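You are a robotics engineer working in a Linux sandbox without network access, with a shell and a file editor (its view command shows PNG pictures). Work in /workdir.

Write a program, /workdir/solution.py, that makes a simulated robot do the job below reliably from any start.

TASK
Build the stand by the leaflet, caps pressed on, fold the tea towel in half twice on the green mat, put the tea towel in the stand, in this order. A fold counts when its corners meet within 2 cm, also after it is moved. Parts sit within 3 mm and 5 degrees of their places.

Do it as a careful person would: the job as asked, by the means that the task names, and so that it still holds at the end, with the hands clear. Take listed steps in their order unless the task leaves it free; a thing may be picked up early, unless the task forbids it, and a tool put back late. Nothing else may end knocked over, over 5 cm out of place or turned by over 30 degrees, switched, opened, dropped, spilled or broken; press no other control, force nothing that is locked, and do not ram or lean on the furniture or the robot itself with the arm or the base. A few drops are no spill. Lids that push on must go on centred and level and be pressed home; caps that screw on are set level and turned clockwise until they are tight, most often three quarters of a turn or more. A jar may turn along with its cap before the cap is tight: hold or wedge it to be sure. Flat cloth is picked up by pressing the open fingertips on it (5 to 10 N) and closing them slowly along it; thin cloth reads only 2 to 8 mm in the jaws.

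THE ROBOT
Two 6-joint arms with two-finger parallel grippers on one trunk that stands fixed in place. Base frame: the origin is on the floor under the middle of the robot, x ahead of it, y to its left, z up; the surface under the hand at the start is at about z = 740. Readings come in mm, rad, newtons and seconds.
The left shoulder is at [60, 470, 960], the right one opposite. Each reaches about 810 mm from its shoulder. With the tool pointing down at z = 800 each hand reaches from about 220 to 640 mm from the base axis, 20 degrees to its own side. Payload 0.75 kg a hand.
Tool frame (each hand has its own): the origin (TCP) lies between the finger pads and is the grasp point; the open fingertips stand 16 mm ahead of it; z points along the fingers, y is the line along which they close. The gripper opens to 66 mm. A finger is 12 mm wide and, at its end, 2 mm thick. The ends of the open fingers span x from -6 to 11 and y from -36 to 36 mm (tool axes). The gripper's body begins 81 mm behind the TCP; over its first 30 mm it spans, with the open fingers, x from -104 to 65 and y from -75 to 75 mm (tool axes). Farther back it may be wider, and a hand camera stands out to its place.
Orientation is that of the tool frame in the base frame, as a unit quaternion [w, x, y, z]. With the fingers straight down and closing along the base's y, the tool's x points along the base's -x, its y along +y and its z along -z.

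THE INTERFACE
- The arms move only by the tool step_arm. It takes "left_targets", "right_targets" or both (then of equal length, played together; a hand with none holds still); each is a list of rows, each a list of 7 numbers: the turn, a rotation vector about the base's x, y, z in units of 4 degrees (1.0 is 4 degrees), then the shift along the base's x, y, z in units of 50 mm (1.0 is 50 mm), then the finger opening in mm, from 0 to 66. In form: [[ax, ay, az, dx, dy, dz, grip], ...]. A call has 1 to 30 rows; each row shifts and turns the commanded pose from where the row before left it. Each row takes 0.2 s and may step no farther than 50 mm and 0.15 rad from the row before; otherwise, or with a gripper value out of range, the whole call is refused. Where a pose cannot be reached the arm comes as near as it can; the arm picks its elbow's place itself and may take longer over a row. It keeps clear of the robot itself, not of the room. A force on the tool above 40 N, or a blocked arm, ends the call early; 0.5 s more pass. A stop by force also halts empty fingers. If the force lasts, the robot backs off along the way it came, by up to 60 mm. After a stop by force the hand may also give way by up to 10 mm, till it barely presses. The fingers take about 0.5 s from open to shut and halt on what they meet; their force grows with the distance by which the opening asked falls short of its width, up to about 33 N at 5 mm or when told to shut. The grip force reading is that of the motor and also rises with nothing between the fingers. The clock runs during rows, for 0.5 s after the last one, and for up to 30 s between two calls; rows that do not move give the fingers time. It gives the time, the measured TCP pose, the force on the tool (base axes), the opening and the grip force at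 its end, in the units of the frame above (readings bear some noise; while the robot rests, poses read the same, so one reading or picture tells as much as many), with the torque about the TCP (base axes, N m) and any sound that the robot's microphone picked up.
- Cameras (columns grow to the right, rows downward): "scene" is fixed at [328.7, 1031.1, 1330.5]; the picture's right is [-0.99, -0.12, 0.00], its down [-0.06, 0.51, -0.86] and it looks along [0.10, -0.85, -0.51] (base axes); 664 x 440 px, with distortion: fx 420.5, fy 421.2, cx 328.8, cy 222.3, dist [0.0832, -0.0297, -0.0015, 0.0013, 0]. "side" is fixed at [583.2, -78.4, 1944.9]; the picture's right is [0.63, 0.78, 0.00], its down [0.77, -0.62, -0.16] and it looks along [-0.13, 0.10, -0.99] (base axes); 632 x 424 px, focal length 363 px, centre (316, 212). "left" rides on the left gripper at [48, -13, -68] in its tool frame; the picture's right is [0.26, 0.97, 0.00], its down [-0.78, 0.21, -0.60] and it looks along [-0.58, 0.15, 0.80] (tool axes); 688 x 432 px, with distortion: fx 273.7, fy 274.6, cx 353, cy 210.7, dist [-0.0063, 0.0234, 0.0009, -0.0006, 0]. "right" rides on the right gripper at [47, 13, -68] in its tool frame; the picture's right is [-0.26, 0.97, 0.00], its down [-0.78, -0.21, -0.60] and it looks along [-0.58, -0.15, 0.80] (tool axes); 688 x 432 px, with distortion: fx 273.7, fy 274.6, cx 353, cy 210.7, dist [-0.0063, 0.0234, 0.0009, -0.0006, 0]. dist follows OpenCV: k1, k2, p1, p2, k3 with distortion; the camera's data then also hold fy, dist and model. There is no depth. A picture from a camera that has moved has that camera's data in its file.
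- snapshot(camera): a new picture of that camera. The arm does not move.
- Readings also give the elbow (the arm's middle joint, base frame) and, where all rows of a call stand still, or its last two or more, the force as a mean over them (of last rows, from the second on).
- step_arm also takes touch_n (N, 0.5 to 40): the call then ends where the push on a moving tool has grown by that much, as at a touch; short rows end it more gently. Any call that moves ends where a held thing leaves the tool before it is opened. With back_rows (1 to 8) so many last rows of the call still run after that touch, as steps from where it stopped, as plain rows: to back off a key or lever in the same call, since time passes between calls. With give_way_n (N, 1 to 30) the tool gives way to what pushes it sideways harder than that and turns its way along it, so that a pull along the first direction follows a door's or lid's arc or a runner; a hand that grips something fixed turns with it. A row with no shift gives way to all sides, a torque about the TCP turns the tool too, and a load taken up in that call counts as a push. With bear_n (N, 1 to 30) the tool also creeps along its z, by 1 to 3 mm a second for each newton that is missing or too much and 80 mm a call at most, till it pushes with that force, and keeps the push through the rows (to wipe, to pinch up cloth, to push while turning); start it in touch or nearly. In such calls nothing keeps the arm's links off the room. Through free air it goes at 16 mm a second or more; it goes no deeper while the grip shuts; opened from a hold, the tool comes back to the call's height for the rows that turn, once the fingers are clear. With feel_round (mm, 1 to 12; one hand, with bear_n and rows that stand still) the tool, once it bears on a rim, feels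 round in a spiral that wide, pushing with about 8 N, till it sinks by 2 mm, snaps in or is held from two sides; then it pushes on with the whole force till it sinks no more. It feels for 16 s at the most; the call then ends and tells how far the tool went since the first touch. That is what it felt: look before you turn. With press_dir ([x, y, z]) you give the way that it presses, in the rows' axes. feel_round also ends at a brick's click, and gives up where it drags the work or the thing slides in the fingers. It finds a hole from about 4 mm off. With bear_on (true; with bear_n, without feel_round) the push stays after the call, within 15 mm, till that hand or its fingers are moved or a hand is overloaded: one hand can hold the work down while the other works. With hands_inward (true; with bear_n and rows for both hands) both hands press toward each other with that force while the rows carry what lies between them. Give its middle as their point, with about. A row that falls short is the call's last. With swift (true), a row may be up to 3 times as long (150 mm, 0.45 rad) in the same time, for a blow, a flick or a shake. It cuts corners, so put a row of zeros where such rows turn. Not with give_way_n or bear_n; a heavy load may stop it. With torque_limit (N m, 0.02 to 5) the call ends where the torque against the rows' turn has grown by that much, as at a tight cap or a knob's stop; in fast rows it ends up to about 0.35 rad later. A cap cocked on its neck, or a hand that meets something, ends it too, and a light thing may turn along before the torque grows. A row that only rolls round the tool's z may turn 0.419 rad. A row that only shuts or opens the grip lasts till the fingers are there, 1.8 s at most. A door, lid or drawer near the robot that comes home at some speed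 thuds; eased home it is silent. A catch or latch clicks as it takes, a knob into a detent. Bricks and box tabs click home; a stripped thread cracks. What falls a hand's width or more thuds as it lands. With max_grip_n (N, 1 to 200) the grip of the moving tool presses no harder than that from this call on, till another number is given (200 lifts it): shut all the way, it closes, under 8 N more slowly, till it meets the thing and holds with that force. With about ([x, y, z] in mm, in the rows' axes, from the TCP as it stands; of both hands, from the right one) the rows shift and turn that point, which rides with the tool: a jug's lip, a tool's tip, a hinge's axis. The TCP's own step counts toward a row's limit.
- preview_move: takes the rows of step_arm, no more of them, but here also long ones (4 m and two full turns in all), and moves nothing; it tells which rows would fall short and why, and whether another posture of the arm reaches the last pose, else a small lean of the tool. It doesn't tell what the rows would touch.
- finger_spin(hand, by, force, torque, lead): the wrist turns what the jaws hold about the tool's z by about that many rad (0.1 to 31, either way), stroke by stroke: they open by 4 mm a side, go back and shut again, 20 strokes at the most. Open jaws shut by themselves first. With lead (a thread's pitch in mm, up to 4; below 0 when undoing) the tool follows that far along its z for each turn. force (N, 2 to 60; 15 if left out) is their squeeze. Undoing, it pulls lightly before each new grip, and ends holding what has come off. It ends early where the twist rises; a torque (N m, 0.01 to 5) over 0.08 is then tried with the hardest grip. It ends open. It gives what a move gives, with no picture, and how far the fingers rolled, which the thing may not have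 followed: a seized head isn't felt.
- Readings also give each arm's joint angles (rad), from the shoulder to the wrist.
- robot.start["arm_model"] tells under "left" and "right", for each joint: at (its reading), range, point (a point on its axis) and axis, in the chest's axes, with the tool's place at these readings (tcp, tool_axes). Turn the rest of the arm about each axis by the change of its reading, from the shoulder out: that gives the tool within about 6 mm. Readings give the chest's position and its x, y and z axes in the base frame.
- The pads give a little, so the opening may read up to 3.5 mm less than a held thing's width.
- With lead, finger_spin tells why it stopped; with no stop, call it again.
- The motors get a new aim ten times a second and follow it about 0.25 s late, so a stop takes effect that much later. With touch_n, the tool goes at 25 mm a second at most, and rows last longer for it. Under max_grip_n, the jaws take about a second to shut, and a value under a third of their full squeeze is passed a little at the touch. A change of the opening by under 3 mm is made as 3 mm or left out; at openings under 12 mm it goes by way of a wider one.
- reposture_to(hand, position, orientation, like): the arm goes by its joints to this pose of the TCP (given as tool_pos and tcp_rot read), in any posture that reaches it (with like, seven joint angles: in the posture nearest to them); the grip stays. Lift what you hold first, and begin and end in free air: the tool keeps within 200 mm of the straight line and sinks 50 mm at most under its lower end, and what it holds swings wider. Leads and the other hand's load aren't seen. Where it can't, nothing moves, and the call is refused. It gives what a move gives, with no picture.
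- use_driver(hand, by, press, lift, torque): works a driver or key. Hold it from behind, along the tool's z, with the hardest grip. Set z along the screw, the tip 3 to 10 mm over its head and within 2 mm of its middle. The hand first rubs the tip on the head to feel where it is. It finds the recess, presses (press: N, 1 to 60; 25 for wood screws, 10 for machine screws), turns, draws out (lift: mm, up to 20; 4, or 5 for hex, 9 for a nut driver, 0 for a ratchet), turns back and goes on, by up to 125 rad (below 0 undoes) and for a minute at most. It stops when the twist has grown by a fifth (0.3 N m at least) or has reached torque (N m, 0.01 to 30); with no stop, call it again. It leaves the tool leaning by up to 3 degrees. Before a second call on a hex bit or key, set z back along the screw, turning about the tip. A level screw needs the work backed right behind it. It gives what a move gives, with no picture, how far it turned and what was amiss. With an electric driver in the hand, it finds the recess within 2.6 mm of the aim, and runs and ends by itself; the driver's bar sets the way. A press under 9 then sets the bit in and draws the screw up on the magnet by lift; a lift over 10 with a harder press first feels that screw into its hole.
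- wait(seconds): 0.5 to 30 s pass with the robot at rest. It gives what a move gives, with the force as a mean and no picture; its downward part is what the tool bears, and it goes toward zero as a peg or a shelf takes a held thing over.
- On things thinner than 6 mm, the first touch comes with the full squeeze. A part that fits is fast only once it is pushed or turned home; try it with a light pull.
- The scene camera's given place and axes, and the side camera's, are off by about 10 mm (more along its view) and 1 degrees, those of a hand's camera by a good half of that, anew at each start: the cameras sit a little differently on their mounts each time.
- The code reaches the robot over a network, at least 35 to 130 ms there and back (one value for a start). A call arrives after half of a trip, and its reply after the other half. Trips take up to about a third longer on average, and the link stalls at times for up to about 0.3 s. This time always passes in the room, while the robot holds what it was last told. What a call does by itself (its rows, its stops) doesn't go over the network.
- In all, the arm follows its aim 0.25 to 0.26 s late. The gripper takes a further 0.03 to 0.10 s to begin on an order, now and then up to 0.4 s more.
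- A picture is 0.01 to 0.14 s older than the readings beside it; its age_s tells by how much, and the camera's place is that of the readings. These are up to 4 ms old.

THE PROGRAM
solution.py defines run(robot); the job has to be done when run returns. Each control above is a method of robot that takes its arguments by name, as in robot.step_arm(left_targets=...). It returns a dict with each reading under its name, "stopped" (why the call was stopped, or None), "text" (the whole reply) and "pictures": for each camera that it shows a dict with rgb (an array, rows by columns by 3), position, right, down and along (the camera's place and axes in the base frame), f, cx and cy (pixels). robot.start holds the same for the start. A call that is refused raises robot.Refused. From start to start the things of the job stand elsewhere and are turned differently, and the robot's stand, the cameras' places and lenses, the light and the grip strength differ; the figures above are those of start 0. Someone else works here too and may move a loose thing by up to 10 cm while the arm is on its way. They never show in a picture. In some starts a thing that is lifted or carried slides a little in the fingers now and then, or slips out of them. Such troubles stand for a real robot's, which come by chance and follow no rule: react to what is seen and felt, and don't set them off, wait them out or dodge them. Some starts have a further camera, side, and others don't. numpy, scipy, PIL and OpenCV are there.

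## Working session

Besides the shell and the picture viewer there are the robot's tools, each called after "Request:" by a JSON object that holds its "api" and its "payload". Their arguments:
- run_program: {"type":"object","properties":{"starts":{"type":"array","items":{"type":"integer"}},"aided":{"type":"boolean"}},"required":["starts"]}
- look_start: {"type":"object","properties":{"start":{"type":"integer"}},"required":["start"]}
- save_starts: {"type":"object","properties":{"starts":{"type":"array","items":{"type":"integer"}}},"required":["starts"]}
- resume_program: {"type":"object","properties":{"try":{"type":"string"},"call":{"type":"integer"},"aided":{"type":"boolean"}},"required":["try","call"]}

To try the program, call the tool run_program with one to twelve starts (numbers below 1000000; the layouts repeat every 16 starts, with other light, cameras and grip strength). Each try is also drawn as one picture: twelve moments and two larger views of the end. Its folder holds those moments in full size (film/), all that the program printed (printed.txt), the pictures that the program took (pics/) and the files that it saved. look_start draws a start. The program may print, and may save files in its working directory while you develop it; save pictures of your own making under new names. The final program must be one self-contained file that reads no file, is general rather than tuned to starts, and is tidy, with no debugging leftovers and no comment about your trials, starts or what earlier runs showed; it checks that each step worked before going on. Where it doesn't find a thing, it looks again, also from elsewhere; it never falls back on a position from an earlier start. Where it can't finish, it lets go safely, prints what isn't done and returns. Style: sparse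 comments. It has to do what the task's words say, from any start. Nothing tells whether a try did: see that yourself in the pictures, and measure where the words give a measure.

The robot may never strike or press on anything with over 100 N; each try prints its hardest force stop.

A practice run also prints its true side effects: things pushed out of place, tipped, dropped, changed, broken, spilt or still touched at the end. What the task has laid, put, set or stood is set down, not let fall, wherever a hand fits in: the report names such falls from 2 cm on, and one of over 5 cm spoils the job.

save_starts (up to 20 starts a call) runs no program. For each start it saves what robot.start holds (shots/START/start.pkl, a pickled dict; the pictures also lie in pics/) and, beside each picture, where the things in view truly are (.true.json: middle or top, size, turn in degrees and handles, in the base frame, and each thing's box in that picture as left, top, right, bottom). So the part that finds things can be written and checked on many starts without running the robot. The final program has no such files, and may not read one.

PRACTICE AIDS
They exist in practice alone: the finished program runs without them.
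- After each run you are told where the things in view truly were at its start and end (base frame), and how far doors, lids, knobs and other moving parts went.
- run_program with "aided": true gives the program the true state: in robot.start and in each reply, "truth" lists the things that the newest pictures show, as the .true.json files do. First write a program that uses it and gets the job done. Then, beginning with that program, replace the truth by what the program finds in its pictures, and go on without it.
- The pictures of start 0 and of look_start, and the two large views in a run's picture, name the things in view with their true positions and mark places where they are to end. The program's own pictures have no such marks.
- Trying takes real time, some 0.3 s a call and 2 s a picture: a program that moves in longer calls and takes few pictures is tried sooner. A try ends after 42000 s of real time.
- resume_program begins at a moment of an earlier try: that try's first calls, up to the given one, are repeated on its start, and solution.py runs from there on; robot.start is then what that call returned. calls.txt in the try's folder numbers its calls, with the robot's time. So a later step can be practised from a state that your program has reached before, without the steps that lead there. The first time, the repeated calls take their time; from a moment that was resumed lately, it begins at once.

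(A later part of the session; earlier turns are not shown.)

Request:
{"api": "run_program", "payload": {"starts": [98,105,109,114,121,125,130,137,141], "aided": true}}

```text
start 98: the program ran to its end; ended at 166 s after 96 calls; force stops 0; side effects: tea towel is still touched; picture: runs/105_start98/film.png
truly, at the start (base frame, mm): stand middle [503.0, -452.0, 779.0], turned -92.0 degrees; long slat middle [317.0, 219.0, 754.0], turned 80.0 degrees; long slat middle [376.0, 346.0, 754.0], turned -91.0 degrees; long slat middle [419.0, 346.0, 754.0], turned -91.0 degrees; long slat middle [462.0, 345.0, 754.0], turned -91.0 degrees; short slat middle [505.0, 384.0, 754.0], turned -91.0 degrees; short slat middle [548.0, 384.0, 754.0], turned -91.0 degrees; short slat middle [628.0, 419.0, 754.0], turned -96.0 degrees; short slat middle [716.0, 313.0, 745.0], turned 92.0 degrees; price board middle [503.0, -452.0, 778.0], turned -92.0 degrees; dowel cap middle [547.0, 194.0, 758.0], turned 164.0 degrees; dowel cap middle [609.0, 207.0, 758.0], turned 115.0 degrees; tea towel middle [490.0, -91.0, 741.0], its own corners [[287.0, 60.0, 741.0], [418.0, -320.0, 741.0], [683.0, -240.0, 745.0], [553.0, 140.0, 741.0]], 100% lying open; green mat top [485.0, -70.0, 740.0], turned -90.0 degrees; stand top [503.0, -452.0, 752.0], turned -92.0 degrees
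truly, at the end (base frame, mm): stand middle [503.0, -452.0, 779.0], turned -92.0 degrees; long slat middle [317.0, 219.0, 754.0], turned 80.0 degrees; long slat middle [376.0, 346.0, 754.0], turned -91.0 degrees; long slat middle [419.0, 346.0, 754.0], turned -91.0 degrees; long slat middle [462.0, 345.0, 754.0], turned -91.0 degrees; short slat middle [505.0, 384.0, 754.0], turned -91.0 degrees; short slat middle [548.0, 384.0, 754.0], turned -91.0 degrees; short slat middle [628.0, 419.0, 754.0], turned -96.0 degrees; short slat middle [716.0, 313.0, 745.0], turned 92.0 degrees; price board middle [503.0, -452.0, 778.0], turned -92.0 degrees; dowel cap middle [547.0, 194.0, 758.0], turned 164.0 degrees; dowel cap middle [609.0, 207.0, 758.0], turned 115.0 degrees; tea towel middle [454.0, -61.0, 742.0], its own corners [[304.0, 133.0, 741.0], [342.0, -267.0, 741.0], [615.0, -222.0, 744.0], [567.0, 101.0, 741.0]], 93% lying open; green mat top [485.0, -70.0, 740.0], turned -90.0 degrees; stand top [503.0, -452.0, 752.0], turned -92.0 degrees; stand leaflet middle [733.0, -75.0, 873.0], turned -102.0 degrees

start 105: the program ran to its end; ended at 292 s after 194 calls; force stops 0; side effects: none; picture: runs/105_start105/film.png
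truly, at the start (base frame, mm): stand middle [501.0, -383.0, 779.0], turned -77.0 degrees; long slat middle [338.0, 394.0, 754.0], turned -93.0 degrees; long slat middle [381.0, 392.0, 754.0], turned -93.0 degrees; long slat middle [423.0, 390.0, 754.0], turned -93.0 degrees; long slat middle [466.0, 388.0, 754.0], turned -93.0 degrees; short slat middle [511.0, 426.0, 754.0], turned -93.0 degrees; short slat middle [754.0, 363.0, 745.0], turned 103.0 degrees; short slat middle [596.0, 421.0, 754.0], turned -93.0 degrees; short slat middle [639.0, 419.0, 754.0], turned -93.0 degrees; price board middle [501.0, -383.0, 778.0], turned -77.0 degrees; dowel cap middle [548.0, 357.0, 758.0], turned 177.0 degrees; dowel cap middle [642.0, 241.0, 758.0], turned -170.0 degrees; tea towel middle [525.0, -4.0, 741.0], its own corners [[364.0, 190.0, 741.0], [401.0, -208.0, 741.0], [677.0, -194.0, 741.0], [640.0, 206.0, 741.0]], 100% lying open; green mat top [485.0, -20.0, 740.0], turned -90.0 degrees; stand top [501.0, -383.0, 752.0], turned -77.0 degrees; slat board middle [488.0, 387.0, 744.0], turned -93.0 degrees
truly, at the end (base frame, mm): stand middle [501.0, -383.0, 779.0], turned -77.0 degrees; long slat middle [338.0, 394.0, 754.0], turned -93.0 degrees; long slat middle [381.0, 392.0, 754.0], turned -93.0 degrees; long slat middle [423.0, 390.0, 754.0], turned -93.0 degrees; long slat middle [466.0, 388.0, 754.0], turned -93.0 degrees; short slat middle [511.0, 426.0, 754.0], turned -93.0 degrees; short slat middle [754.0, 363.0, 745.0], turned 103.0 degrees; short slat middle [596.0, 421.0, 754.0], turned -93.0 degrees; short slat middle [639.0, 419.0, 754.0], turned -93.0 degrees; price board middle [501.0, -383.0, 778.0], turned -77.0 degrees; dowel cap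 middle [548.0, 357.0, 758.0], turned 177.0 degrees; dowel cap middle [642.0, 241.0, 758.0], turned -170.0 degrees; tea towel middle [414.0, -9.0, 745.0], its own corners [[477.0, 86.0, 741.0], [476.0, 80.0, 749.0], [481.0, 93.0, 744.0], [476.0, 81.0, 743.0]], 28% lying open; green mat top [485.0, -20.0, 740.0], turned -90.0 degrees; stand top [501.0, -383.0, 752.0], turned -77.0 degrees; slat board middle [488.0, 387.0, 744.0], turned -93.0 degrees

start 109: the program ran to its end; ended at 294 s after 192 calls; force stops 0; side effects: none; picture: runs/105_start109/film.png
truly, at the start (base frame, mm): stand middle [410.0, -343.0, 779.0], turned -89.0 degrees; long slat middle [281.0, 477.0, 754.0], turned -93.0 degrees; long slat middle [324.0, 475.0, 754.0], turned -93.0 degrees; long slat middle [366.0, 473.0, 754.0], turned -93.0 degrees; long slat middle [409.0, 470.0, 754.0], turned -93.0 degrees; short slat middle [745.0, 437.0, 745.0], turned 68.0 degrees; short slat middle [497.0, 506.0, 754.0], turned -93.0 degrees; short slat middle [539.0, 504.0, 754.0], turned -93.0 degrees; short slat middle [582.0, 502.0, 754.0], turned -93.0 degrees; price board middle [410.0, -343.0, 778.0], turned -89.0 degrees; dowel cap middle [452.0, 323.0, 758.0], turned -36.0 degrees; dowel cap middle [568.0, 325.0, 758.0], turned 119.0 degrees; tea towel middle [412.0, -15.0, 741.0], its own corners [[233.0, 163.0, 741.0], [309.0, -231.0, 742.0], [582.0, -189.0, 741.0], [507.0, 205.0, 741.0]], 100% lying open; green mat top [435.0, 30.0, 740.0], turned -90.0 degrees; stand top [410.0, -343.0, 752.0], turned -89.0 degrees
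truly, at the end (base frame, mm): stand middle [410.0, -343.0, 779.0], turned -89.0 degrees; long slat middle [281.0, 477.0, 754.0], turned -93.0 degrees; long slat middle [324.0, 475.0, 754.0], turned -93.0 degrees; long slat middle [366.0, 473.0, 754.0], turned -93.0 degrees; long slat middle [409.0, 470.0, 754.0], turned -93.0 degrees; short slat middle [745.0, 437.0, 745.0], turned 68.0 degrees; short slat middle [497.0, 506.0, 754.0], turned -93.0 degrees; short slat middle [539.0, 504.0, 754.0], turned -93.0 degrees; short slat middle [582.0, 502.0, 754.0], turned -93.0 degrees; price board middle [410.0, -343.0, 778.0], turned -89.0 degrees; dowel cap middle [452.0, 323.0, 758.0], turned -36.0 degrees; dowel cap middle [568.0, 325.0, 758.0], turned 119.0 degrees; tea towel middle [343.0, 38.0, 745.0], its own corners [[417.0, 124.0, 741.0], [407.0, 131.0, 748.0], [415.0, 133.0, 745.0], [405.0, 121.0, 743.0]], 27% lying open; green mat top [435.0, 30.0, 740.0], turned -90.0 degrees; stand top [410.0, -343.0, 752.0], turned -89.0 degrees; slat board middle [431.0, 469.0, 744.0], turned -93.0 degrees

start 114: the program ran to its end; ended at 338 s after 207 calls; force stops 0; side effects: none; picture: runs/105_start114/film.png
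truly, at the start (base frame, mm): stand middle [503.0, -452.0, 779.0], turned -92.0 degrees; long slat middle [317.0, 219.0, 754.0], turned 80.0 degrees; long slat middle [376.0, 346.0, 754.0], turned -91.0 degrees; long slat middle [419.0, 346.0, 754.0], turned -91.0 degrees; long slat middle [461.0, 345.0, 754.0], turned -91.0 degrees; short slat middle [505.0, 384.0, 754.0], turned -91.0 degrees; short slat middle [548.0, 384.0, 754.0], turned -91.0 degrees; short slat middle [628.0, 419.0, 754.0], turned -96.0 degrees; short slat middle [716.0, 313.0, 745.0], turned 92.0 degrees; price board middle [503.0, -452.0, 778.0], turned -92.0 degrees; dowel cap middle [547.0, 194.0, 758.0], turned 164.0 degrees; dowel cap middle [609.0, 207.0, 758.0], turned 115.0 degrees; tea towel middle [490.0, -91.0, 741.0], its own corners [[287.0, 60.0, 741.0], [418.0, -320.0, 741.0], [683.0, -239.0, 745.0], [553.0, 140.0, 741.0]], 100% lying open; green mat top [485.0, -70.0, 740.0], turned -90.0 degrees; stand top [503.0, -452.0, 752.0], turned -92.0 degrees; slat board middle [483.0, 345.0, 744.0], turned -91.0 degrees
truly, at the end (base frame, mm): stand middle [503.0, -452.0, 779.0], turned -92.0 degrees; long slat middle [317.0, 219.0, 754.0], turned 80.0 degrees; long slat middle [376.0, 346.0, 754.0], turned -91.0 degrees; long slat middle [419.0, 346.0, 754.0], turned -91.0 degrees; long slat middle [461.0, 345.0, 754.0], turned -91.0 degrees; short slat middle [505.0, 384.0, 754.0], turned -91.0 degrees; short slat middle [548.0, 384.0, 754.0], turned -91.0 degrees; short slat middle [628.0, 419.0, 754.0], turned -96.0 degrees; short slat middle [716.0, 313.0, 745.0], turned 92.0 degrees; price board middle [503.0, -452.0, 778.0], turned -92.0 degrees; dowel cap middle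 [547.0, 194.0, 758.0], turned 164.0 degrees; dowel cap middle [609.0, 207.0, 758.0], turned 115.0 degrees; tea towel middle [410.0, -57.0, 744.0], its own corners [[476.0, 36.0, 741.0], [482.0, 29.0, 751.0], [481.0, 34.0, 744.0], [472.0, 33.0, 743.0]], 27% lying open; green mat top [485.0, -70.0, 740.0], turned -90.0 degrees; stand top [503.0, -452.0, 752.0], turned -92.0 degrees; slat board middle [483.0, 345.0, 744.0], turned -91.0 degrees

start 121: the program ran to its end; ended at 300 s after 193 calls; force stops 0; side effects: tea towel is still touched; picture: runs/105_start121/film.png
truly, at the start (base frame, mm): stand middle [501.0, -383.0, 779.0], turned -77.0 degrees; long slat middle [338.0, 394.0, 754.0], turned -93.0 degrees; long slat middle [381.0, 392.0, 754.0], turned -93.0 degrees; long slat middle [423.0, 390.0, 754.0], turned -93.0 degrees; long slat middle [466.0, 388.0, 754.0], turned -93.0 degrees; short slat middle [511.0, 426.0, 754.0], turned -93.0 degrees; short slat middle [754.0, 364.0, 745.0], turned 103.0 degrees; short slat middle [596.0, 422.0, 754.0], turned -93.0 degrees; short slat middle [639.0, 420.0, 754.0], turned -93.0 degrees; price board middle [501.0, -383.0, 778.0], turned -77.0 degrees; dowel cap middle [548.0, 357.0, 758.0], turned 177.0 degrees; dowel cap middle [642.0, 241.0, 758.0], turned -170.0 degrees; tea towel middle [525.0, -4.0, 741.0], its own corners [[364.0, 191.0, 741.0], [401.0, -208.0, 741.0], [677.0, -194.0, 741.0], [640.0, 206.0, 741.0]], 100% lying open; green mat top [485.0, -20.0, 740.0], turned -90.0 degrees; stand top [501.0, -383.0, 752.0], turned -77.0 degrees; slat board middle [488.0, 387.0, 744.0], turned -93.0 degrees
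truly, at the end (base frame, mm): stand middle [501.0, -383.0, 779.0], turned -77.0 degrees; long slat middle [338.0, 394.0, 754.0], turned -93.0 degrees; long slat middle [381.0, 392.0, 754.0], turned -93.0 degrees; long slat middle [423.0, 390.0, 754.0], turned -93.0 degrees; long slat middle [466.0, 388.0, 754.0], turned -93.0 degrees; short slat middle [511.0, 426.0, 754.0], turned -93.0 degrees; short slat middle [754.0, 364.0, 745.0], turned 103.0 degrees; short slat middle [596.0, 422.0, 754.0], turned -93.0 degrees; short slat middle [639.0, 420.0, 754.0], turned -93.0 degrees; price board middle [501.0, -383.0, 778.0], turned -77.0 degrees; dowel cap middle [548.0, 357.0, 758.0], turned 177.0 degrees; dowel cap middle [642.0, 241.0, 758.0], turned -170.0 degrees; tea towel middle [430.0, 11.0, 766.0], its own corners [[493.0, -2.0, 741.0], [482.0, 14.0, 741.0], [495.0, 3.0, 744.0], [488.0, 1.0, 742.0]], 12% lying open; green mat top [485.0, -20.0, 740.0], turned -90.0 degrees; stand top [501.0, -383.0, 752.0], turned -77.0 degrees; slat board middle [488.0, 387.0, 744.0], turned -93.0 degrees

start 125: the program ran to its end; ended at 300 s after 189 calls; force stops 0; side effects: none; picture: runs/105_start125/film.png
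truly, at the start (base frame, mm): stand middle [410.0, -343.0, 779.0], turned -89.0 degrees; long slat middle [281.0, 477.0, 754.0], turned -93.0 degrees; long slat middle [324.0, 475.0, 754.0], turned -93.0 degrees; long slat middle [367.0, 472.0, 754.0], turned -93.0 degrees; long slat middle [409.0, 470.0, 754.0], turned -93.0 degrees; short slat middle [746.0, 437.0, 745.0], turned 68.0 degrees; short slat middle [497.0, 506.0, 754.0], turned -93.0 degrees; short slat middle [539.0, 504.0, 754.0], turned -93.0 degrees; short slat middle [582.0, 502.0, 754.0], turned -93.0 degrees; price board middle [410.0, -343.0, 778.0], turned -89.0 degrees; dowel cap middle [452.0, 323.0, 758.0], turned -36.0 degrees; dowel cap middle [568.0, 324.0, 758.0], turned 119.0 degrees; tea towel middle [412.0, -16.0, 741.0], its own corners [[233.0, 162.0, 741.0], [308.0, -231.0, 742.0], [582.0, -190.0, 741.0], [507.0, 205.0, 741.0]], 100% lying open; green mat top [435.0, 30.0, 740.0], turned -90.0 degrees; stand top [410.0, -343.0, 752.0], turned -89.0 degrees; slat board middle [431.0, 469.0, 744.0], turned -93.0 degrees
truly, at the end (base frame, mm): stand middle [410.0, -343.0, 779.0], turned -89.0 degrees; long slat middle [281.0, 477.0, 754.0], turned -93.0 degrees; long slat middle [324.0, 475.0, 754.0], turned -93.0 degrees; long slat middle [367.0, 472.0, 754.0], turned -93.0 degrees; long slat middle [409.0, 470.0, 754.0], turned -93.0 degrees; short slat middle [746.0, 437.0, 745.0], turned 68.0 degrees; short slat middle [497.0, 506.0, 754.0], turned -93.0 degrees; short slat middle [539.0, 504.0, 754.0], turned -93.0 degrees; short slat middle [582.0, 502.0, 754.0], turned -93.0 degrees; price board middle [410.0, -343.0, 778.0], turned -89.0 degrees; dowel cap middle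 [452.0, 323.0, 758.0], turned -36.0 degrees; dowel cap middle [568.0, 324.0, 758.0], turned 119.0 degrees; tea towel middle [356.0, 8.0, 745.0], its own corners [[420.0, 105.0, 741.0], [413.0, 95.0, 753.0], [416.0, 112.0, 750.0], [409.0, 102.0, 743.0]], 27% lying open; green mat top [435.0, 30.0, 740.0], turned -90.0 degrees; stand top [410.0, -343.0, 752.0], turned -89.0 degrees; slat board middle [431.0, 469.0, 744.0], turned -93.0 degrees

start 130: the program ran to its end; ended at 296 s after 190 calls; force stops 0; side effects: none; picture: runs/105_start130/film.png
truly, at the start (base frame, mm): stand middle [503.0, -452.0, 779.0], turned -92.0 degrees; long slat middle [317.0, 219.0, 754.0], turned 80.0 degrees; long slat middle [376.0, 346.0, 754.0], turned -91.0 degrees; long slat middle [419.0, 346.0, 754.0], turned -91.0 degrees; long slat middle [462.0, 345.0, 754.0], turned -91.0 degrees; short slat middle [505.0, 384.0, 754.0], turned -91.0 degrees; short slat middle [548.0, 384.0, 754.0], turned -91.0 degrees; short slat middle [628.0, 419.0, 754.0], turned -96.0 degrees; short slat middle [716.0, 313.0, 745.0], turned 92.0 degrees; price board middle [503.0, -452.0, 778.0], turned -92.0 degrees; dowel cap middle [547.0, 194.0, 758.0], turned 164.0 degrees; dowel cap middle [609.0, 207.0, 758.0], turned 115.0 degrees; tea towel middle [490.0, -91.0, 741.0], its own corners [[287.0, 60.0, 741.0], [418.0, -320.0, 741.0], [683.0, -240.0, 745.0], [553.0, 140.0, 741.0]], 100% lying open; green mat top [485.0, -70.0, 740.0], turned -90.0 degrees; stand top [503.0, -452.0, 752.0], turned -92.0 degrees; slat board middle [483.0, 345.0, 744.0], turned -91.0 degrees
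truly, at the end (base frame, mm): stand middle [503.0, -452.0, 779.0], turned -92.0 degrees; long slat middle [317.0, 219.0, 754.0], turned 80.0 degrees; long slat middle [376.0, 346.0, 754.0], turned -91.0 degrees; long slat middle [419.0, 346.0, 754.0], turned -91.0 degrees; long slat middle [462.0, 345.0, 754.0], turned -91.0 degrees; short slat middle [505.0, 384.0, 754.0], turned -91.0 degrees; short slat middle [548.0, 384.0, 754.0], turned -91.0 degrees; short slat middle [628.0, 419.0, 754.0], turned -96.0 degrees; short slat middle [716.0, 313.0, 745.0], turned 92.0 degrees; price board middle [503.0, -452.0, 778.0], turned -92.0 degrees; dowel cap middle [547.0, 194.0, 758.0], turned 164.0 degrees; dowel cap middle [609.0, 207.0, 758.0], turned 115.0 degrees; tea towel middle [412.0, -65.0, 747.0], its own corners [[455.0, 68.0, 741.0], [427.0, -160.0, 766.0], [449.0, 53.0, 752.0], [470.0, 37.0, 742.0]], 30% lying open; green mat top [485.0, -70.0, 740.0], turned -90.0 degrees; stand top [503.0, -452.0, 752.0], turned -92.0 degrees; slat board middle [483.0, 345.0, 744.0], turned -91.0 degrees

start 137: the program ran to its end; ended at 308 s after 193 calls; force stops 0; side effects: none; picture: runs/105_start137/film.png
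truly, at the start (base frame, mm): stand middle [501.0, -383.0, 779.0], turned -77.0 degrees; long slat middle [338.0, 394.0, 754.0], turned -93.0 degrees; long slat middle [381.0, 392.0, 754.0], turned -93.0 degrees; long slat middle [423.0, 390.0, 754.0], turned -93.0 degrees; long slat middle [466.0, 388.0, 754.0], turned -93.0 degrees; short slat middle [511.0, 426.0, 754.0], turned -93.0 degrees; short slat middle [754.0, 363.0, 745.0], turned 103.0 degrees; short slat middle [596.0, 421.0, 754.0], turned -93.0 degrees; short slat middle [639.0, 419.0, 754.0], turned -93.0 degrees; price board middle [501.0, -383.0, 778.0], turned -77.0 degrees; dowel cap middle [548.0, 357.0, 758.0], turned 177.0 degrees; dowel cap middle [642.0, 241.0, 758.0], turned -170.0 degrees; tea towel middle [525.0, -4.0, 741.0], its own corners [[364.0, 190.0, 741.0], [401.0, -208.0, 741.0], [677.0, -194.0, 741.0], [640.0, 206.0, 741.0]], 100% lying open; green mat top [485.0, -20.0, 740.0], turned -90.0 degrees; stand top [501.0, -383.0, 752.0], turned -77.0 degrees; slat board middle [488.0, 387.0, 744.0], turned -93.0 degrees
truly, at the end (base frame, mm): stand middle [501.0, -383.0, 779.0], turned -77.0 degrees; long slat middle [338.0, 394.0, 754.0], turned -93.0 degrees; long slat middle [381.0, 392.0, 754.0], turned -93.0 degrees; long slat middle [423.0, 390.0, 754.0], turned -93.0 degrees; long slat middle [466.0, 388.0, 754.0], turned -93.0 degrees; short slat middle [511.0, 426.0, 754.0], turned -93.0 degrees; short slat middle [754.0, 363.0, 745.0], turned 103.0 degrees; short slat middle [596.0, 421.0, 754.0], turned -93.0 degrees; short slat middle [639.0, 419.0, 754.0], turned -93.0 degrees; price board middle [501.0, -383.0, 778.0], turned -77.0 degrees; dowel cap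 middle [548.0, 357.0, 758.0], turned 177.0 degrees; dowel cap middle [642.0, 241.0, 758.0], turned -170.0 degrees; tea towel middle [425.0, -6.0, 746.0], its own corners [[473.0, 122.0, 741.0], [553.0, -29.0, 741.0], [464.0, 113.0, 747.0], [479.0, 95.0, 743.0]], 36% lying open; green mat top [485.0, -20.0, 740.0], turned -90.0 degrees; stand top [501.0, -383.0, 752.0], turned -77.0 degrees; slat board middle [488.0, 387.0, 744.0], turned -93.0 degrees

start 141: the program ran to its end; ended at 297 s after 190 calls; force stops 0; side effects: none; picture: runs/105_start141/film.png
truly, at the start (base frame, mm): stand middle [410.0, -343.0, 779.0], turned -89.0 degrees; long slat middle [281.0, 477.0, 754.0], turned -93.0 degrees; long slat middle [324.0, 475.0, 754.0], turned -93.0 degrees; long slat middle [367.0, 472.0, 754.0], turned -93.0 degrees; long slat middle [409.0, 470.0, 754.0], turned -93.0 degrees; short slat middle [746.0, 437.0, 745.0], turned 68.0 degrees; short slat middle [497.0, 506.0, 754.0], turned -93.0 degrees; short slat middle [539.0, 504.0, 754.0], turned -93.0 degrees; short slat middle [582.0, 502.0, 754.0], turned -93.0 degrees; price board middle [410.0, -343.0, 778.0], turned -89.0 degrees; dowel cap middle [452.0, 323.0, 758.0], turned -36.0 degrees; dowel cap middle [568.0, 324.0, 758.0], turned 119.0 degrees; tea towel middle [412.0, -16.0, 741.0], its own corners [[233.0, 162.0, 741.0], [308.0, -231.0, 742.0], [582.0, -190.0, 741.0], [507.0, 205.0, 741.0]], 100% lying open; green mat top [435.0, 30.0, 740.0], turned -90.0 degrees; stand top [410.0, -343.0, 752.0], turned -89.0 degrees; slat board middle [431.0, 469.0, 744.0], turned -93.0 degrees
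truly, at the end (base frame, mm): stand middle [410.0, -343.0, 779.0], turned -89.0 degrees; long slat middle [281.0, 477.0, 754.0], turned -93.0 degrees; long slat middle [324.0, 475.0, 754.0], turned -93.0 degrees; long slat middle [367.0, 472.0, 754.0], turned -93.0 degrees; long slat middle [409.0, 470.0, 754.0], turned -93.0 degrees; short slat middle [746.0, 437.0, 745.0], turned 68.0 degrees; short slat middle [497.0, 506.0, 754.0], turned -93.0 degrees; short slat middle [539.0, 504.0, 754.0], turned -93.0 degrees; short slat middle [582.0, 502.0, 754.0], turned -93.0 degrees; price board middle [410.0, -343.0, 778.0], turned -89.0 degrees; dowel cap middle [452.0, 323.0, 758.0], turned -36.0 degrees; dowel cap middle [568.0, 324.0, 758.0], turned 119.0 degrees; tea towel middle [360.0, 3.0, 744.0], its own corners [[433.0, 96.0, 741.0], [429.0, 86.0, 754.0], [426.0, 95.0, 744.0], [421.0, 93.0, 743.0]], 27% lying open; green mat top [435.0, 30.0, 740.0], turned -90.0 degrees; stand top [410.0, -343.0, 752.0], turned -89.0 degrees; slat board middle [431.0, 469.0, 744.0], turned -93.0 degrees
```

```bash
cd /workdir/dev; cat > sm.sh <<'E'
#!/bin/bash
pat=$1; shift
./lg.sh "$pat" "$@" | sed 's/\[\[\([^]]*\)\].*\]\] gaps//' | sed 's/PEEK [0-9]* //; s/  */ /g' | awk '/^==/{printf "\n%s\n",$0;next}{printf "%s | ",$0}'; echo
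E
chmod +x sm.sh; ./sm.sh "PEEK.*(laid1|scooped|left|done)|SCOOP|PRESSED" 105
```

```text
== 105_start105
laid1 [-5,4,1] [12,9,2] | PRESSED [1.27 1.41 1.14] tilt 1.06 |  STOP stopped in row 23 (right hand): the held thing left the tool; the commanded pose is now the measured one [] | SCOOP -0.11 [ 3. -5.3 -9.8 26.5 1.18 -13.22 1.38] | scooped [-2,-2,2] [22,-3,9] | left [-1,-5,2] [16,9,1] second [10,73,-7] [-7,59,-6] worst 74 | done [-1,-5,2] [5,13,-5] second [1,6,-8] [-5,-12,-1] worst 15 | 
== 105_start109
laid1 [-12,-5,2] [2,3,1] | PRESSED [2.45 0.24 0.49] tilt 1.24 | SCOOP -0.04 [ 3.8 -1.7 -7.2 23.3 2.17 -11.88 0.54] | scooped [-12,-5,2] [16,-11,-1] | left [-13,-3,3] [17,19,-2] second [18,63,-29] [-12,41,-24] worst 72 | done [-12,-3,2] [8,2,-3] second [10,-7,-7] [-10,-12,-2] worst 16 | 
== 105_start114
laid1 [-5,-2,2] [6,5,1] | PRESSED [-1.2 1.4 0.76] tilt 0.74 | SCOOP -0.09 [14.3 -3.3 -7.3 20.2 -1.3 -9.84 0.89] | scooped [-4,-2,2] [14,-3,5] | left [-4,-3,2] [10,18,-13] second [6,21,-25] [-8,0,-10] worst 33 | done [-4,-3,2] [-1,5,-7] second [-6,7,-10] [-9,-1,-1] worst 14 | 
== 105_start121
laid1 [-5,5,1] [15,13,1] | PRESSED [-1.66 0.84 0.65] tilt 0.8 | SCOOP 0.09 [17.1 -5.4 -8.2 23.2 -0.06 -8.58 1.02] | scooped [-5,3,1] [17,-3,11] | left [-5,2,1] [16,18,17] second [13,68,-12] [-8,52,-28] worst 71 | done [-5,3,1] [13,3,-1] second [12,-2,-5] [-6,-2,-3] worst 13 | 
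== 105_start125
laid1 [-10,-3,2] [3,4,1] | PRESSED [ 1.06 -0.25 0.54] tilt 1.03 | SCOOP -0.14 [ 15.7 -4.7 -9.1 22. 0.92 -10.27 0.64] | scooped [-10,-3,2] [12,-7,3] | left [-11,-5,2] [9,1,3] second [15,82,-22] [-5,76,-23] worst 86 | done [-11,-3,2] [3,17,-3] second [7,10,-12] [-7,-10,-7] worst 18 | 
== 105_start130
laid1 [-5,-1,2] [8,8,0] | PRESSED [ 0.69 -1.69 1.3 ] tilt 0.15 | SCOOP -0.52 [ 13.3 -3.5 -8.5 21.1 0.2 -10.84 1.38] | scooped [-6,-2,2] [14,-2,4] | left [15,-31,0] [33,153,-20] | done [15,-31,1] [22,213,-14] | 
== 105_start137
laid1 [-5,-3,2] [2,2,1] | PRESSED [0.3 2.31 1.18] tilt 0.7 | SCOOP -0.8 [ 15.2 -5.8 -9.3 22.7 -0.77 -10.18 1.85] | scooped [-5,-4,2] [8,6,1] | left [6,-26,2] [-76,89,5] | done [6,-27,2] [-89,142,6] | 
== 105_start141
laid1 [-11,-3,2] [4,5,1] | PRESSED [2.95 0.09 0.7 ] tilt 0.21 | SCOOP -1.1 [ 6.2 -1.4 -7.2 20.4 0.91 -8.67 0.86] | scooped [-11,-3,2] [-11,1,9] | left [-12,-3,2] [0,10,3] second [17,93,-7] [5,80,-8] worst 95 | done [-12,-3,2] [-3,9,-10] second [4,10,-13] [-5,-2,-1] worst 17 | 
== 105_start98
 raise Trouble('a corner of the towel is not where it was') | <run_path>.Trouble: a corner of the towel is not where it was | 
```

```bash
cd /workdir/dev
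cat > t53.py <<'E'
from lib import *
# last hand shot with each tag: tags RUN...   (env BOX=x0,y0,x1,y1 COLS)
import os
tags=sys.argv[1].split(','); ims=[];lab=[]
x0,y0,x1,y1=eval(os.environ.get('BOX','170,0,545,200')); k=375/(x1-x0)
for r in sys.argv[2:]:
    S=shots(r,tint=False)
    for t in tags:
        Q=[s for s in S if s.tag==t]
        for s in (Q if os.environ.get('ALL') else Q[-1:]):
            ims.append(cv2.resize(s.rgb[y0:y1,x0:x1],None,fx=k,fy=k,interpolation=cv2.INTER_CUBIC)); lab.append(r[4:].replace('start','')+' '+t)
grid(ims,cols=int(os.environ.get('COLS',4)),labels=lab)
E
BOX=130,0,580,260 python3 t53.py scooped,done 105_start105 105_start109 105_start114 105_start121 105_start125 105_start141 105_start130 105_start137; grep -E "TOWEL|CORNER|PINCH|slide|PEEK" ../runs/105_start98/log.txt | cut -c1-220; tail -22 ../runs/105_start121/log.txt | grep -v settle | cut -c1-200
```

```text
TOWEL [489. -93. 741.] 16.0 0.77 home [446. -57. 741.]
PEEK 61 towel [[287,60,741],[418,-320,741],[683,-240,745],[553,140,741]] gaps [266,80,0] [265,80,4]
   slide [-6.31 -4.87  1.16] [ 6.78 -8.66  1.1 ] 294.08
TOWEL [450. -63. 741.] 4.0 0.73 home [446. -57. 741.]
PEEK 85 towel [[285,121,741],[342,-271,741],[615,-222,744],[560,146,741]] gaps [275,25,0] [273,49,3]
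CORNER left [564.54 143.5  741.  ] 11.5 0.92
PINCH left 40.0 2.5 [-5.   7.5  9.1] [6.46 4.82 8.69]
CORNER right [ 611.25 -225.84  741.  ] 13.0 0.5
PEEK 146 scooped [[482,187,741],[459,-188,741],[476,-191,752],[477,190,742]] gaps [-5,3,1] [17,-3,11]
   shot 147 right scooped t 230.2 [ 416.78 -164.3   758.02]
   shot 151 left end t 240.1 [398.65  55.12 942.47]
END left [347.11  63.91 741.  ] [484.43  69.28 741.  ] 137.43 -267.76 0.86
PEEK 152 end [[488,70,741],[457,-132,840],[475,-145,860],[483,72,742]] gaps [-5,2,1] [18,-13,20]
FAR [280.29  -9.27   0.  ] 1.68 16.3
PEEK 157 low [[488,70,741],[468,-3,748],[483,-8,765],[483,72,742]] gaps [-5,2,1] [15,-5,17] second [20,73,-7] [0,80,-23] worst 83
PEEK 162 opened [[488,69,741],[475,1,753],[491,19,770],[483,71,742]] gaps [-5,2,1] [16,18,17] second [13,68,-12] [-8,52,-28] worst 71
PEEK 165 left [[488,69,741],[475,1,753],[491,19,770],[483,71,742]] gaps [-5,2,1] [16,18,17] second [13,68,-12] [-8,52,-28] worst 71
CHECKPOINT laid 165 t 254.9
STROKE [ 0.45  0.37 -0.64] [1.05 0.12 0.59]
PEEK 173 combed [[488,69,741],[472,9,770],[489,74,745],[483,71,742]] gaps [-5,2,1] [17,65,-25] second [16,60,-29] [-6,-3,-3] worst 72
STROKE [ 1.31  0.52 -0.59] [1.05 0.12 0.59]
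PEEK 178 combed [[488,69,741],[473,70,746],[489,74,745],[483,71,742]] gaps [-5,2,1] [16,4,-1] second [15,-1,-5] [-6,-3,-3] worst 17
STROKE [1.51 0.4  0.24] [1.05 0.12 0.59]
PEEK 183 combed [[488,69,741],[474,70,746],[489,73,745],[482,71,742]] gaps [-6,2,1] [15,3,-1] second [14,-1,-5] [-7,-2,-3] worst 15
PEEK 190 done [[492,40,741],[480,42,746],[493,45,745],[487,43,742]] gaps [-5,3,1] [13,3,-1] second [12,-2,-5] [-6,-2,-3] worst 13
CHECKPOINT fold2 191 t 295.9
   shot 193 right done t 299.6 [437.8   24.33 834.34]
```

View /workdir/view/a.png

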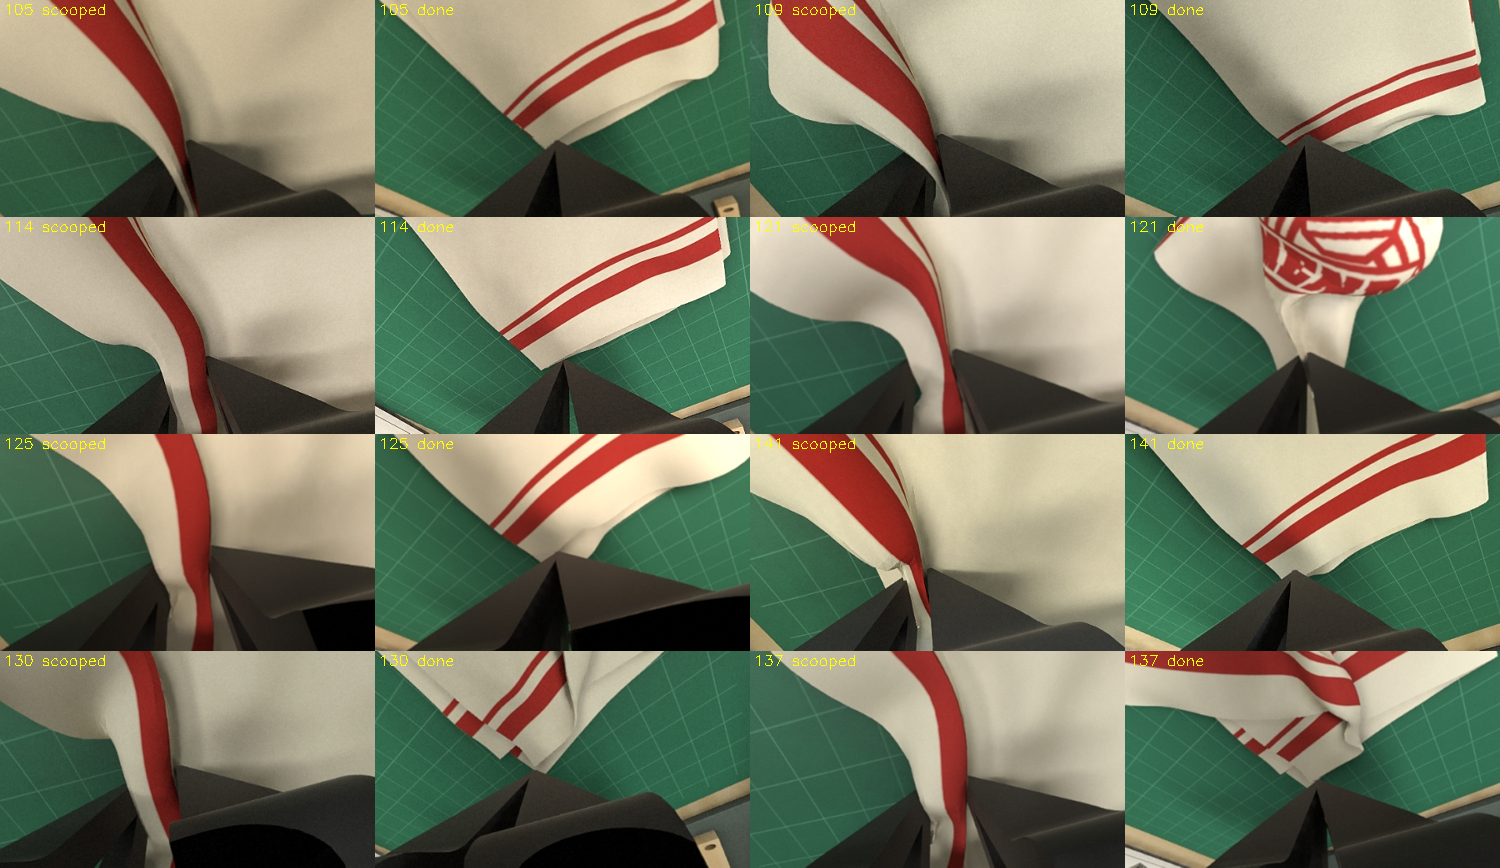

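```bash
cd /workdir && python3 - <<'E'
exec(open('dev/ed.py').read())
sub('src/h_towel.py',
("        hand = frame(pin, spin(np.cross(inward, UP) * rad(tilt)))\n",""),
("poses = [hand @ tip_pose(ahead * inward, heading, pitch) for ahead in np.linspace(-opening / 2, P['lag'], int(opening / P['rate']))]",
 "poses = [frame(pin, spin(np.cross(inward, UP) * rad(angle))) @ tip_pose(ahead * inward, heading, pitch)\n                 for ahead, angle in np.linspace((-opening / 2, tilt), (P['lag'], 2 * tilt + 1.6), int(opening / P['rate']))]"),
("tilt2=0.7, force2=14, twist=12, squeeze=200","tilt2=0.8, force2=10, twist=12, squeeze=14"),
("edge = edge @ frame([-2, 8, 0])","edge = edge @ frame([-2, 3, 0])"),
("self.right.grip = 0\n","self.right.grip = 16\n"),
("pin = over(self.right, apply(far, [-186, 0, 0]), heading - np.pi / 2, 0, rad(25))","pin = over(self.right, apply(far, [-178, 0, 3.4]), heading - np.pi / 2, 0, rad(25))"))
sub('dev/e48.py',
("        end, _ = job.measure_end(arm, frame(goal, rz(ahead - np.pi / 2)) @ frame([70, 0, 0]), 100)\n",
 "        end = stack(job, frame(goal, rz(ahead + np.pi / 2))) @ frame([0, 100, 0]) @ HALF_TURN\n"),
("def stow(job, V):","""def stack(job, guess):
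    '''closed corner, x toward the open long side, y toward the open end'''
    arm = job.right
    corner = guess @ frame([-70, -100, 0]) @ HALF_TURN
    spot = apply(corner, [-25, -25, 0])
    view = job.cloth([job.look(arm, spot, bearing(corner[:, 0]) + 0.8, 230, 13, 12, 'stow')])
    corner, share = view.corner(corner, 1, (90, 70), 40, 18)
    say('END', corner[:3, 3], float(deg(bearing(corner[:, 0]))), float(share))
    return corner @ HALF_TURN

def stow(job, V):"""),
("job.scoop(arm, end @ HALF_TURN, 64, 2.5, 14)","job.scoop(arm, end @ HALF_TURN, 64, 2.2, 12)"),
("""        end, half = job.measure_end(arm, frame(goal, rz(ahead + rad(35) - np.pi / 2)) @ frame([100, 0, 0]))
        corner = end @ frame([0, -half, 0], rz(rad(135)))
""","""        corner = stack(job, frame(goal, rz(ahead + rad(35)))) @ frame(axes=rz(rad(45)))
"""),
("        heading = bearing(corner[:, 0])\n        pinch(job, arm, apply(corner, [22, 0, 0]), heading, 66, 8)","        heading = bearing(-corner[:, 0])\n        pinch(job, arm, apply(corner, [21, 0, 0]), heading, 66, 8)"),
("for stop in (-15, 90, 60, 80), (-30, 0, 55, 80), (-30, -70, 50, 80), (30, -75, 50, 100), (85, -60, 45, 125), (85, -55, 8, 135):",
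 "for stop in (-30, 110, 130, -100), (-50, 20, 130, -90), (-20, -40, 110, -70), (40, -65, 70, -55), (80, -55, 35, -45), (80, -50, 8, -45):"),
("{102: 'long', 103: 'end', 104: 'corner'}","{106: 'long', 107: 'corner'}"))
E
python3 dev/build.py dev/devtools.py dev/e48.py
```

```text
(no output)
```

Request:
{"api": "resume_program", "payload": {"try": "100_start28", "call": 834, "aided": true}}

```text
start 28: the program ran to its end; ended at 1494 s after 54 calls; force stops 0; side effects: none; picture: runs/106_start28/film.png
truly, at the start (base frame, mm): stand middle [481.0, -457.0, 779.0], turned -79.0 degrees; long slat middle [315.0, 302.0, 745.0], turned 96.0 degrees; long slat middle [391.0, 348.0, 754.0], turned -82.0 degrees; long slat middle [434.0, 354.0, 754.0], turned -82.0 degrees; long slat middle [476.0, 360.0, 754.0], turned -82.0 degrees; short slat middle [513.0, 406.0, 754.0], turned -82.0 degrees; short slat middle [555.0, 412.0, 754.0], turned -82.0 degrees; short slat middle [597.0, 418.0, 754.0], turned -82.0 degrees; short slat middle [680.0, 393.0, 751.0], turned -69.0 degrees; price board middle [481.0, -457.0, 778.0], turned -79.0 degrees; dowel cap middle [575.0, 238.0, 758.0], turned -51.0 degrees; dowel cap middle [651.0, 239.0, 758.0], turned 46.0 degrees; tea towel middle [481.0, -37.0, 741.0], its own corners [[408.0, 201.0, 757.0], [288.0, -178.0, 741.0], [550.0, -270.0, 741.0], [668.0, 111.0, 741.0]], 100% lying open; green mat top [485.0, -70.0, 740.0], turned -90.0 degrees; stand top [481.0, -457.0, 752.0], turned -79.0 degrees; slat board middle [497.0, 363.0, 744.0], turned -82.0 degrees
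truly, at the end (base frame, mm): stand middle [478.0, -458.0, 779.0], turned -79.0 degrees; long slat middle [497.0, -557.0, 757.0], turned -169.0 degrees; long slat middle [460.0, -360.0, 757.0], turned 11.0 degrees; long slat middle [497.0, -557.0, 779.0], turned 11.0 degrees; long slat middle [460.0, -360.0, 779.0], turned 11.0 degrees; short slat middle [606.0, -434.0, 768.0], turned 100.0 degrees; short slat middle [350.0, -483.0, 768.0], turned 100.0 degrees; short slat middle [606.0, -434.0, 790.0], turned 101.0 degrees; short slat middle [351.0, -482.0, 790.0], turned 101.0 degrees; price board middle [606.0, -434.0, 822.0], turned -79.0 degrees; dowel cap middle [575.0, 238.0, 758.0], turned -51.0 degrees; dowel cap middle [651.0, 239.0, 758.0], turned 46.0 degrees; tea towel middle [485.0, -458.0, 761.0], its own corners [[380.0, -431.0, 753.0], [391.0, -401.0, 756.0], [372.0, -422.0, 754.0], [392.0, -427.0, 755.0]], 25% lying open; green mat top [485.0, -70.0, 740.0], turned -90.0 degrees; stand top [478.0, -458.0, 752.0], turned -79.0 degrees
```

Request:
{"api": "resume_program", "payload": {"try": "100_start28", "call": 834, "aided": true}}

```text
start 28: the program ran to its end; ended at 1497 s after 59 calls; force stops 0; side effects: none; picture: runs/107_start28/film.png
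truly, at the start (base frame, mm): stand middle [481.0, -457.0, 779.0], turned -79.0 degrees; long slat middle [315.0, 302.0, 745.0], turned 96.0 degrees; long slat middle [391.0, 348.0, 754.0], turned -82.0 degrees; long slat middle [434.0, 354.0, 754.0], turned -82.0 degrees; long slat middle [476.0, 360.0, 754.0], turned -82.0 degrees; short slat middle [513.0, 406.0, 754.0], turned -82.0 degrees; short slat middle [555.0, 412.0, 754.0], turned -82.0 degrees; short slat middle [597.0, 418.0, 754.0], turned -82.0 degrees; short slat middle [680.0, 393.0, 751.0], turned -69.0 degrees; price board middle [481.0, -457.0, 778.0], turned -79.0 degrees; dowel cap middle [575.0, 238.0, 758.0], turned -51.0 degrees; dowel cap middle [651.0, 239.0, 758.0], turned 46.0 degrees; tea towel middle [481.0, -37.0, 741.0], its own corners [[408.0, 201.0, 757.0], [288.0, -178.0, 741.0], [550.0, -270.0, 741.0], [668.0, 111.0, 741.0]], 100% lying open; green mat top [485.0, -70.0, 740.0], turned -90.0 degrees; stand top [481.0, -457.0, 752.0], turned -79.0 degrees; slat board middle [497.0, 363.0, 744.0], turned -82.0 degrees
truly, at the end (base frame, mm): stand middle [479.0, -458.0, 779.0], turned -79.0 degrees; long slat middle [499.0, -556.0, 757.0], turned -169.0 degrees; long slat middle [461.0, -359.0, 757.0], turned 11.0 degrees; long slat middle [499.0, -556.0, 779.0], turned 11.0 degrees; long slat middle [461.0, -359.0, 779.0], turned 11.0 degrees; short slat middle [607.0, -433.0, 768.0], turned 101.0 degrees; short slat middle [352.0, -482.0, 768.0], turned 101.0 degrees; short slat middle [607.0, -433.0, 790.0], turned 101.0 degrees; short slat middle [352.0, -482.0, 790.0], turned 101.0 degrees; price board middle [607.0, -432.0, 822.0], turned -79.0 degrees; dowel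 cap middle [575.0, 238.0, 758.0], turned -51.0 degrees; dowel cap middle [651.0, 239.0, 758.0], turned 46.0 degrees; tea towel middle [483.0, -454.0, 764.0], its own corners [[378.0, -401.0, 753.0], [387.0, -407.0, 763.0], [378.0, -406.0, 754.0], [400.0, -402.0, 755.0]], 22% lying open; green mat top [485.0, -70.0, 740.0], turned -90.0 degrees; stand top [479.0, -458.0, 752.0], turned -79.0 degrees
```

```bash
cd /workdir/dev; ./lg.sh "PEEK|SCOOP|END|PRESSED" 106 107 | sed 's/\[\[\([^]]*\)\].*\]\] gaps/[\1] gaps/'; python3 t52.py 106_start28 stow "(200,0,520,200)"; cp ../view/a.png ../view/b.png; python3 t52.py 107_start28 stow "(200,0,520,200)"
```

```text
== 106_start28
PEEK 837 start [460,49,741] gaps [-1,-14,2] [-1,16,-6] second [-8,16,-8] [-8,-14,0] worst 20
END [ 520.21 -269.33  741.  ] -86.36 0.66
PRESSED [ 1.29  3.21 -0.24] tilt 2.66
SCOOP 5.24 [12.2  -2.3  -6.4  21.9  -1.49 -8.24 -0.5 ]
PEEK 857 scooped [312,-159,741] gaps [14,1,2] [-17,-5,-5] second [-16,-13,-7] [15,-7,0] worst 22
PEEK 862 stow [321,-230,742] gaps [11,8,0] [-20,-7,4] second [-16,-22,1] [15,-7,-3] worst 27
PEEK 866 stow [369,-324,741] gaps [13,7,0] [-24,-5,2] second [-23,-20,0] [14,-8,-2] worst 30
PEEK 869 stow [369,-394,753] gaps [12,3,2] [-23,-10,-12] second [-19,-11,-14] [16,2,0] worst 28
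PEEK 872 stow [382,-432,753] gaps [13,2,2] [-22,-9,-1] second [-18,-11,-5] [17,0,-2] worst 24
PEEK 875 stow [381,-434,753] gaps [12,2,2] [-20,-12,-2] second [-16,-13,-5] [16,1,-1] worst 23
PEEK 878 stow [380,-433,753] gaps [13,3,2] [-19,-20,-3] second [-13,-22,-4] [19,1,1] worst 28
PEEK 881 stow [380,-431,753] gaps [12,4,2] [-18,-21,-1] second [-10,-29,-2] [20,-4,1] worst 31
PEEK 884 stow [380,-431,753] gaps [12,4,2] [-19,-21,-2] second [-11,-30,-3] [20,-5,1] worst 32
== 107_start28
PEEK 837 start [460,49,741] gaps [-1,-14,2] [-1,16,-6] second [-8,16,-8] [-8,-14,0] worst 20
END [ 419.22 -290.09  741.  ] -139.86 0.66
PRESSED [-2.04 -0.4  -2.5 ]
PEEK 854 stow [384,-45,741] gaps [10,-11,2] [-13,10,-6] second [-18,5,-8] [5,-16,0] worst 20
SCOOP [ 7.1  -0.7   0.1  11.5  -1.66 -1.55 -2.62]
PEEK 858 stow [382,-51,741] gaps [10,-10,2] [-16,10,-6] second [-21,5,-8] [5,-15,0] worst 23
PEEK 862 stow [382,-103,741] gaps [11,-10,2] [-17,9,-5] second [-22,5,-7] [6,-14,0] worst 24
PEEK 867 stow [375,-246,741] gaps [14,-7,2] [-18,3,-2] second [-13,7,-3] [19,-3,1] worst 19
PEEK 871 stow [414,-298,741] gaps [11,-18,4] [0,10,-5] second [8,16,-5] [19,-12,4] worst 23
PEEK 874 stow [393,-382,774] gaps [16,-2,-11] [-5,1,2] second [-2,1,-2] [19,-2,-15] worst 24
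PEEK 877 stow [382,-390,753] gaps [21,-6,2] [-6,4,-8] second [-4,8,-9] [23,-2,1] worst 23
PEEK 880 stow [380,-400,753] gaps [22,-2,2] [-9,1,-10] second [-8,6,-11] [23,3,1] worst 23
PEEK 883 stow [380,-400,753] gaps [22,-2,2] [-9,1,-9] second [-8,6,-10] [23,3,1] worst 23
PEEK 887 stow [378,-401,753] gaps [22,-1,2] [-9,1,-9] second [-9,6,-10] [22,4,1] worst 22
PEEK 890 stow [378,-401,753] gaps [22,-1,2] [-9,1,-9] second [-9,6,-10] [22,4,1] worst 22
```

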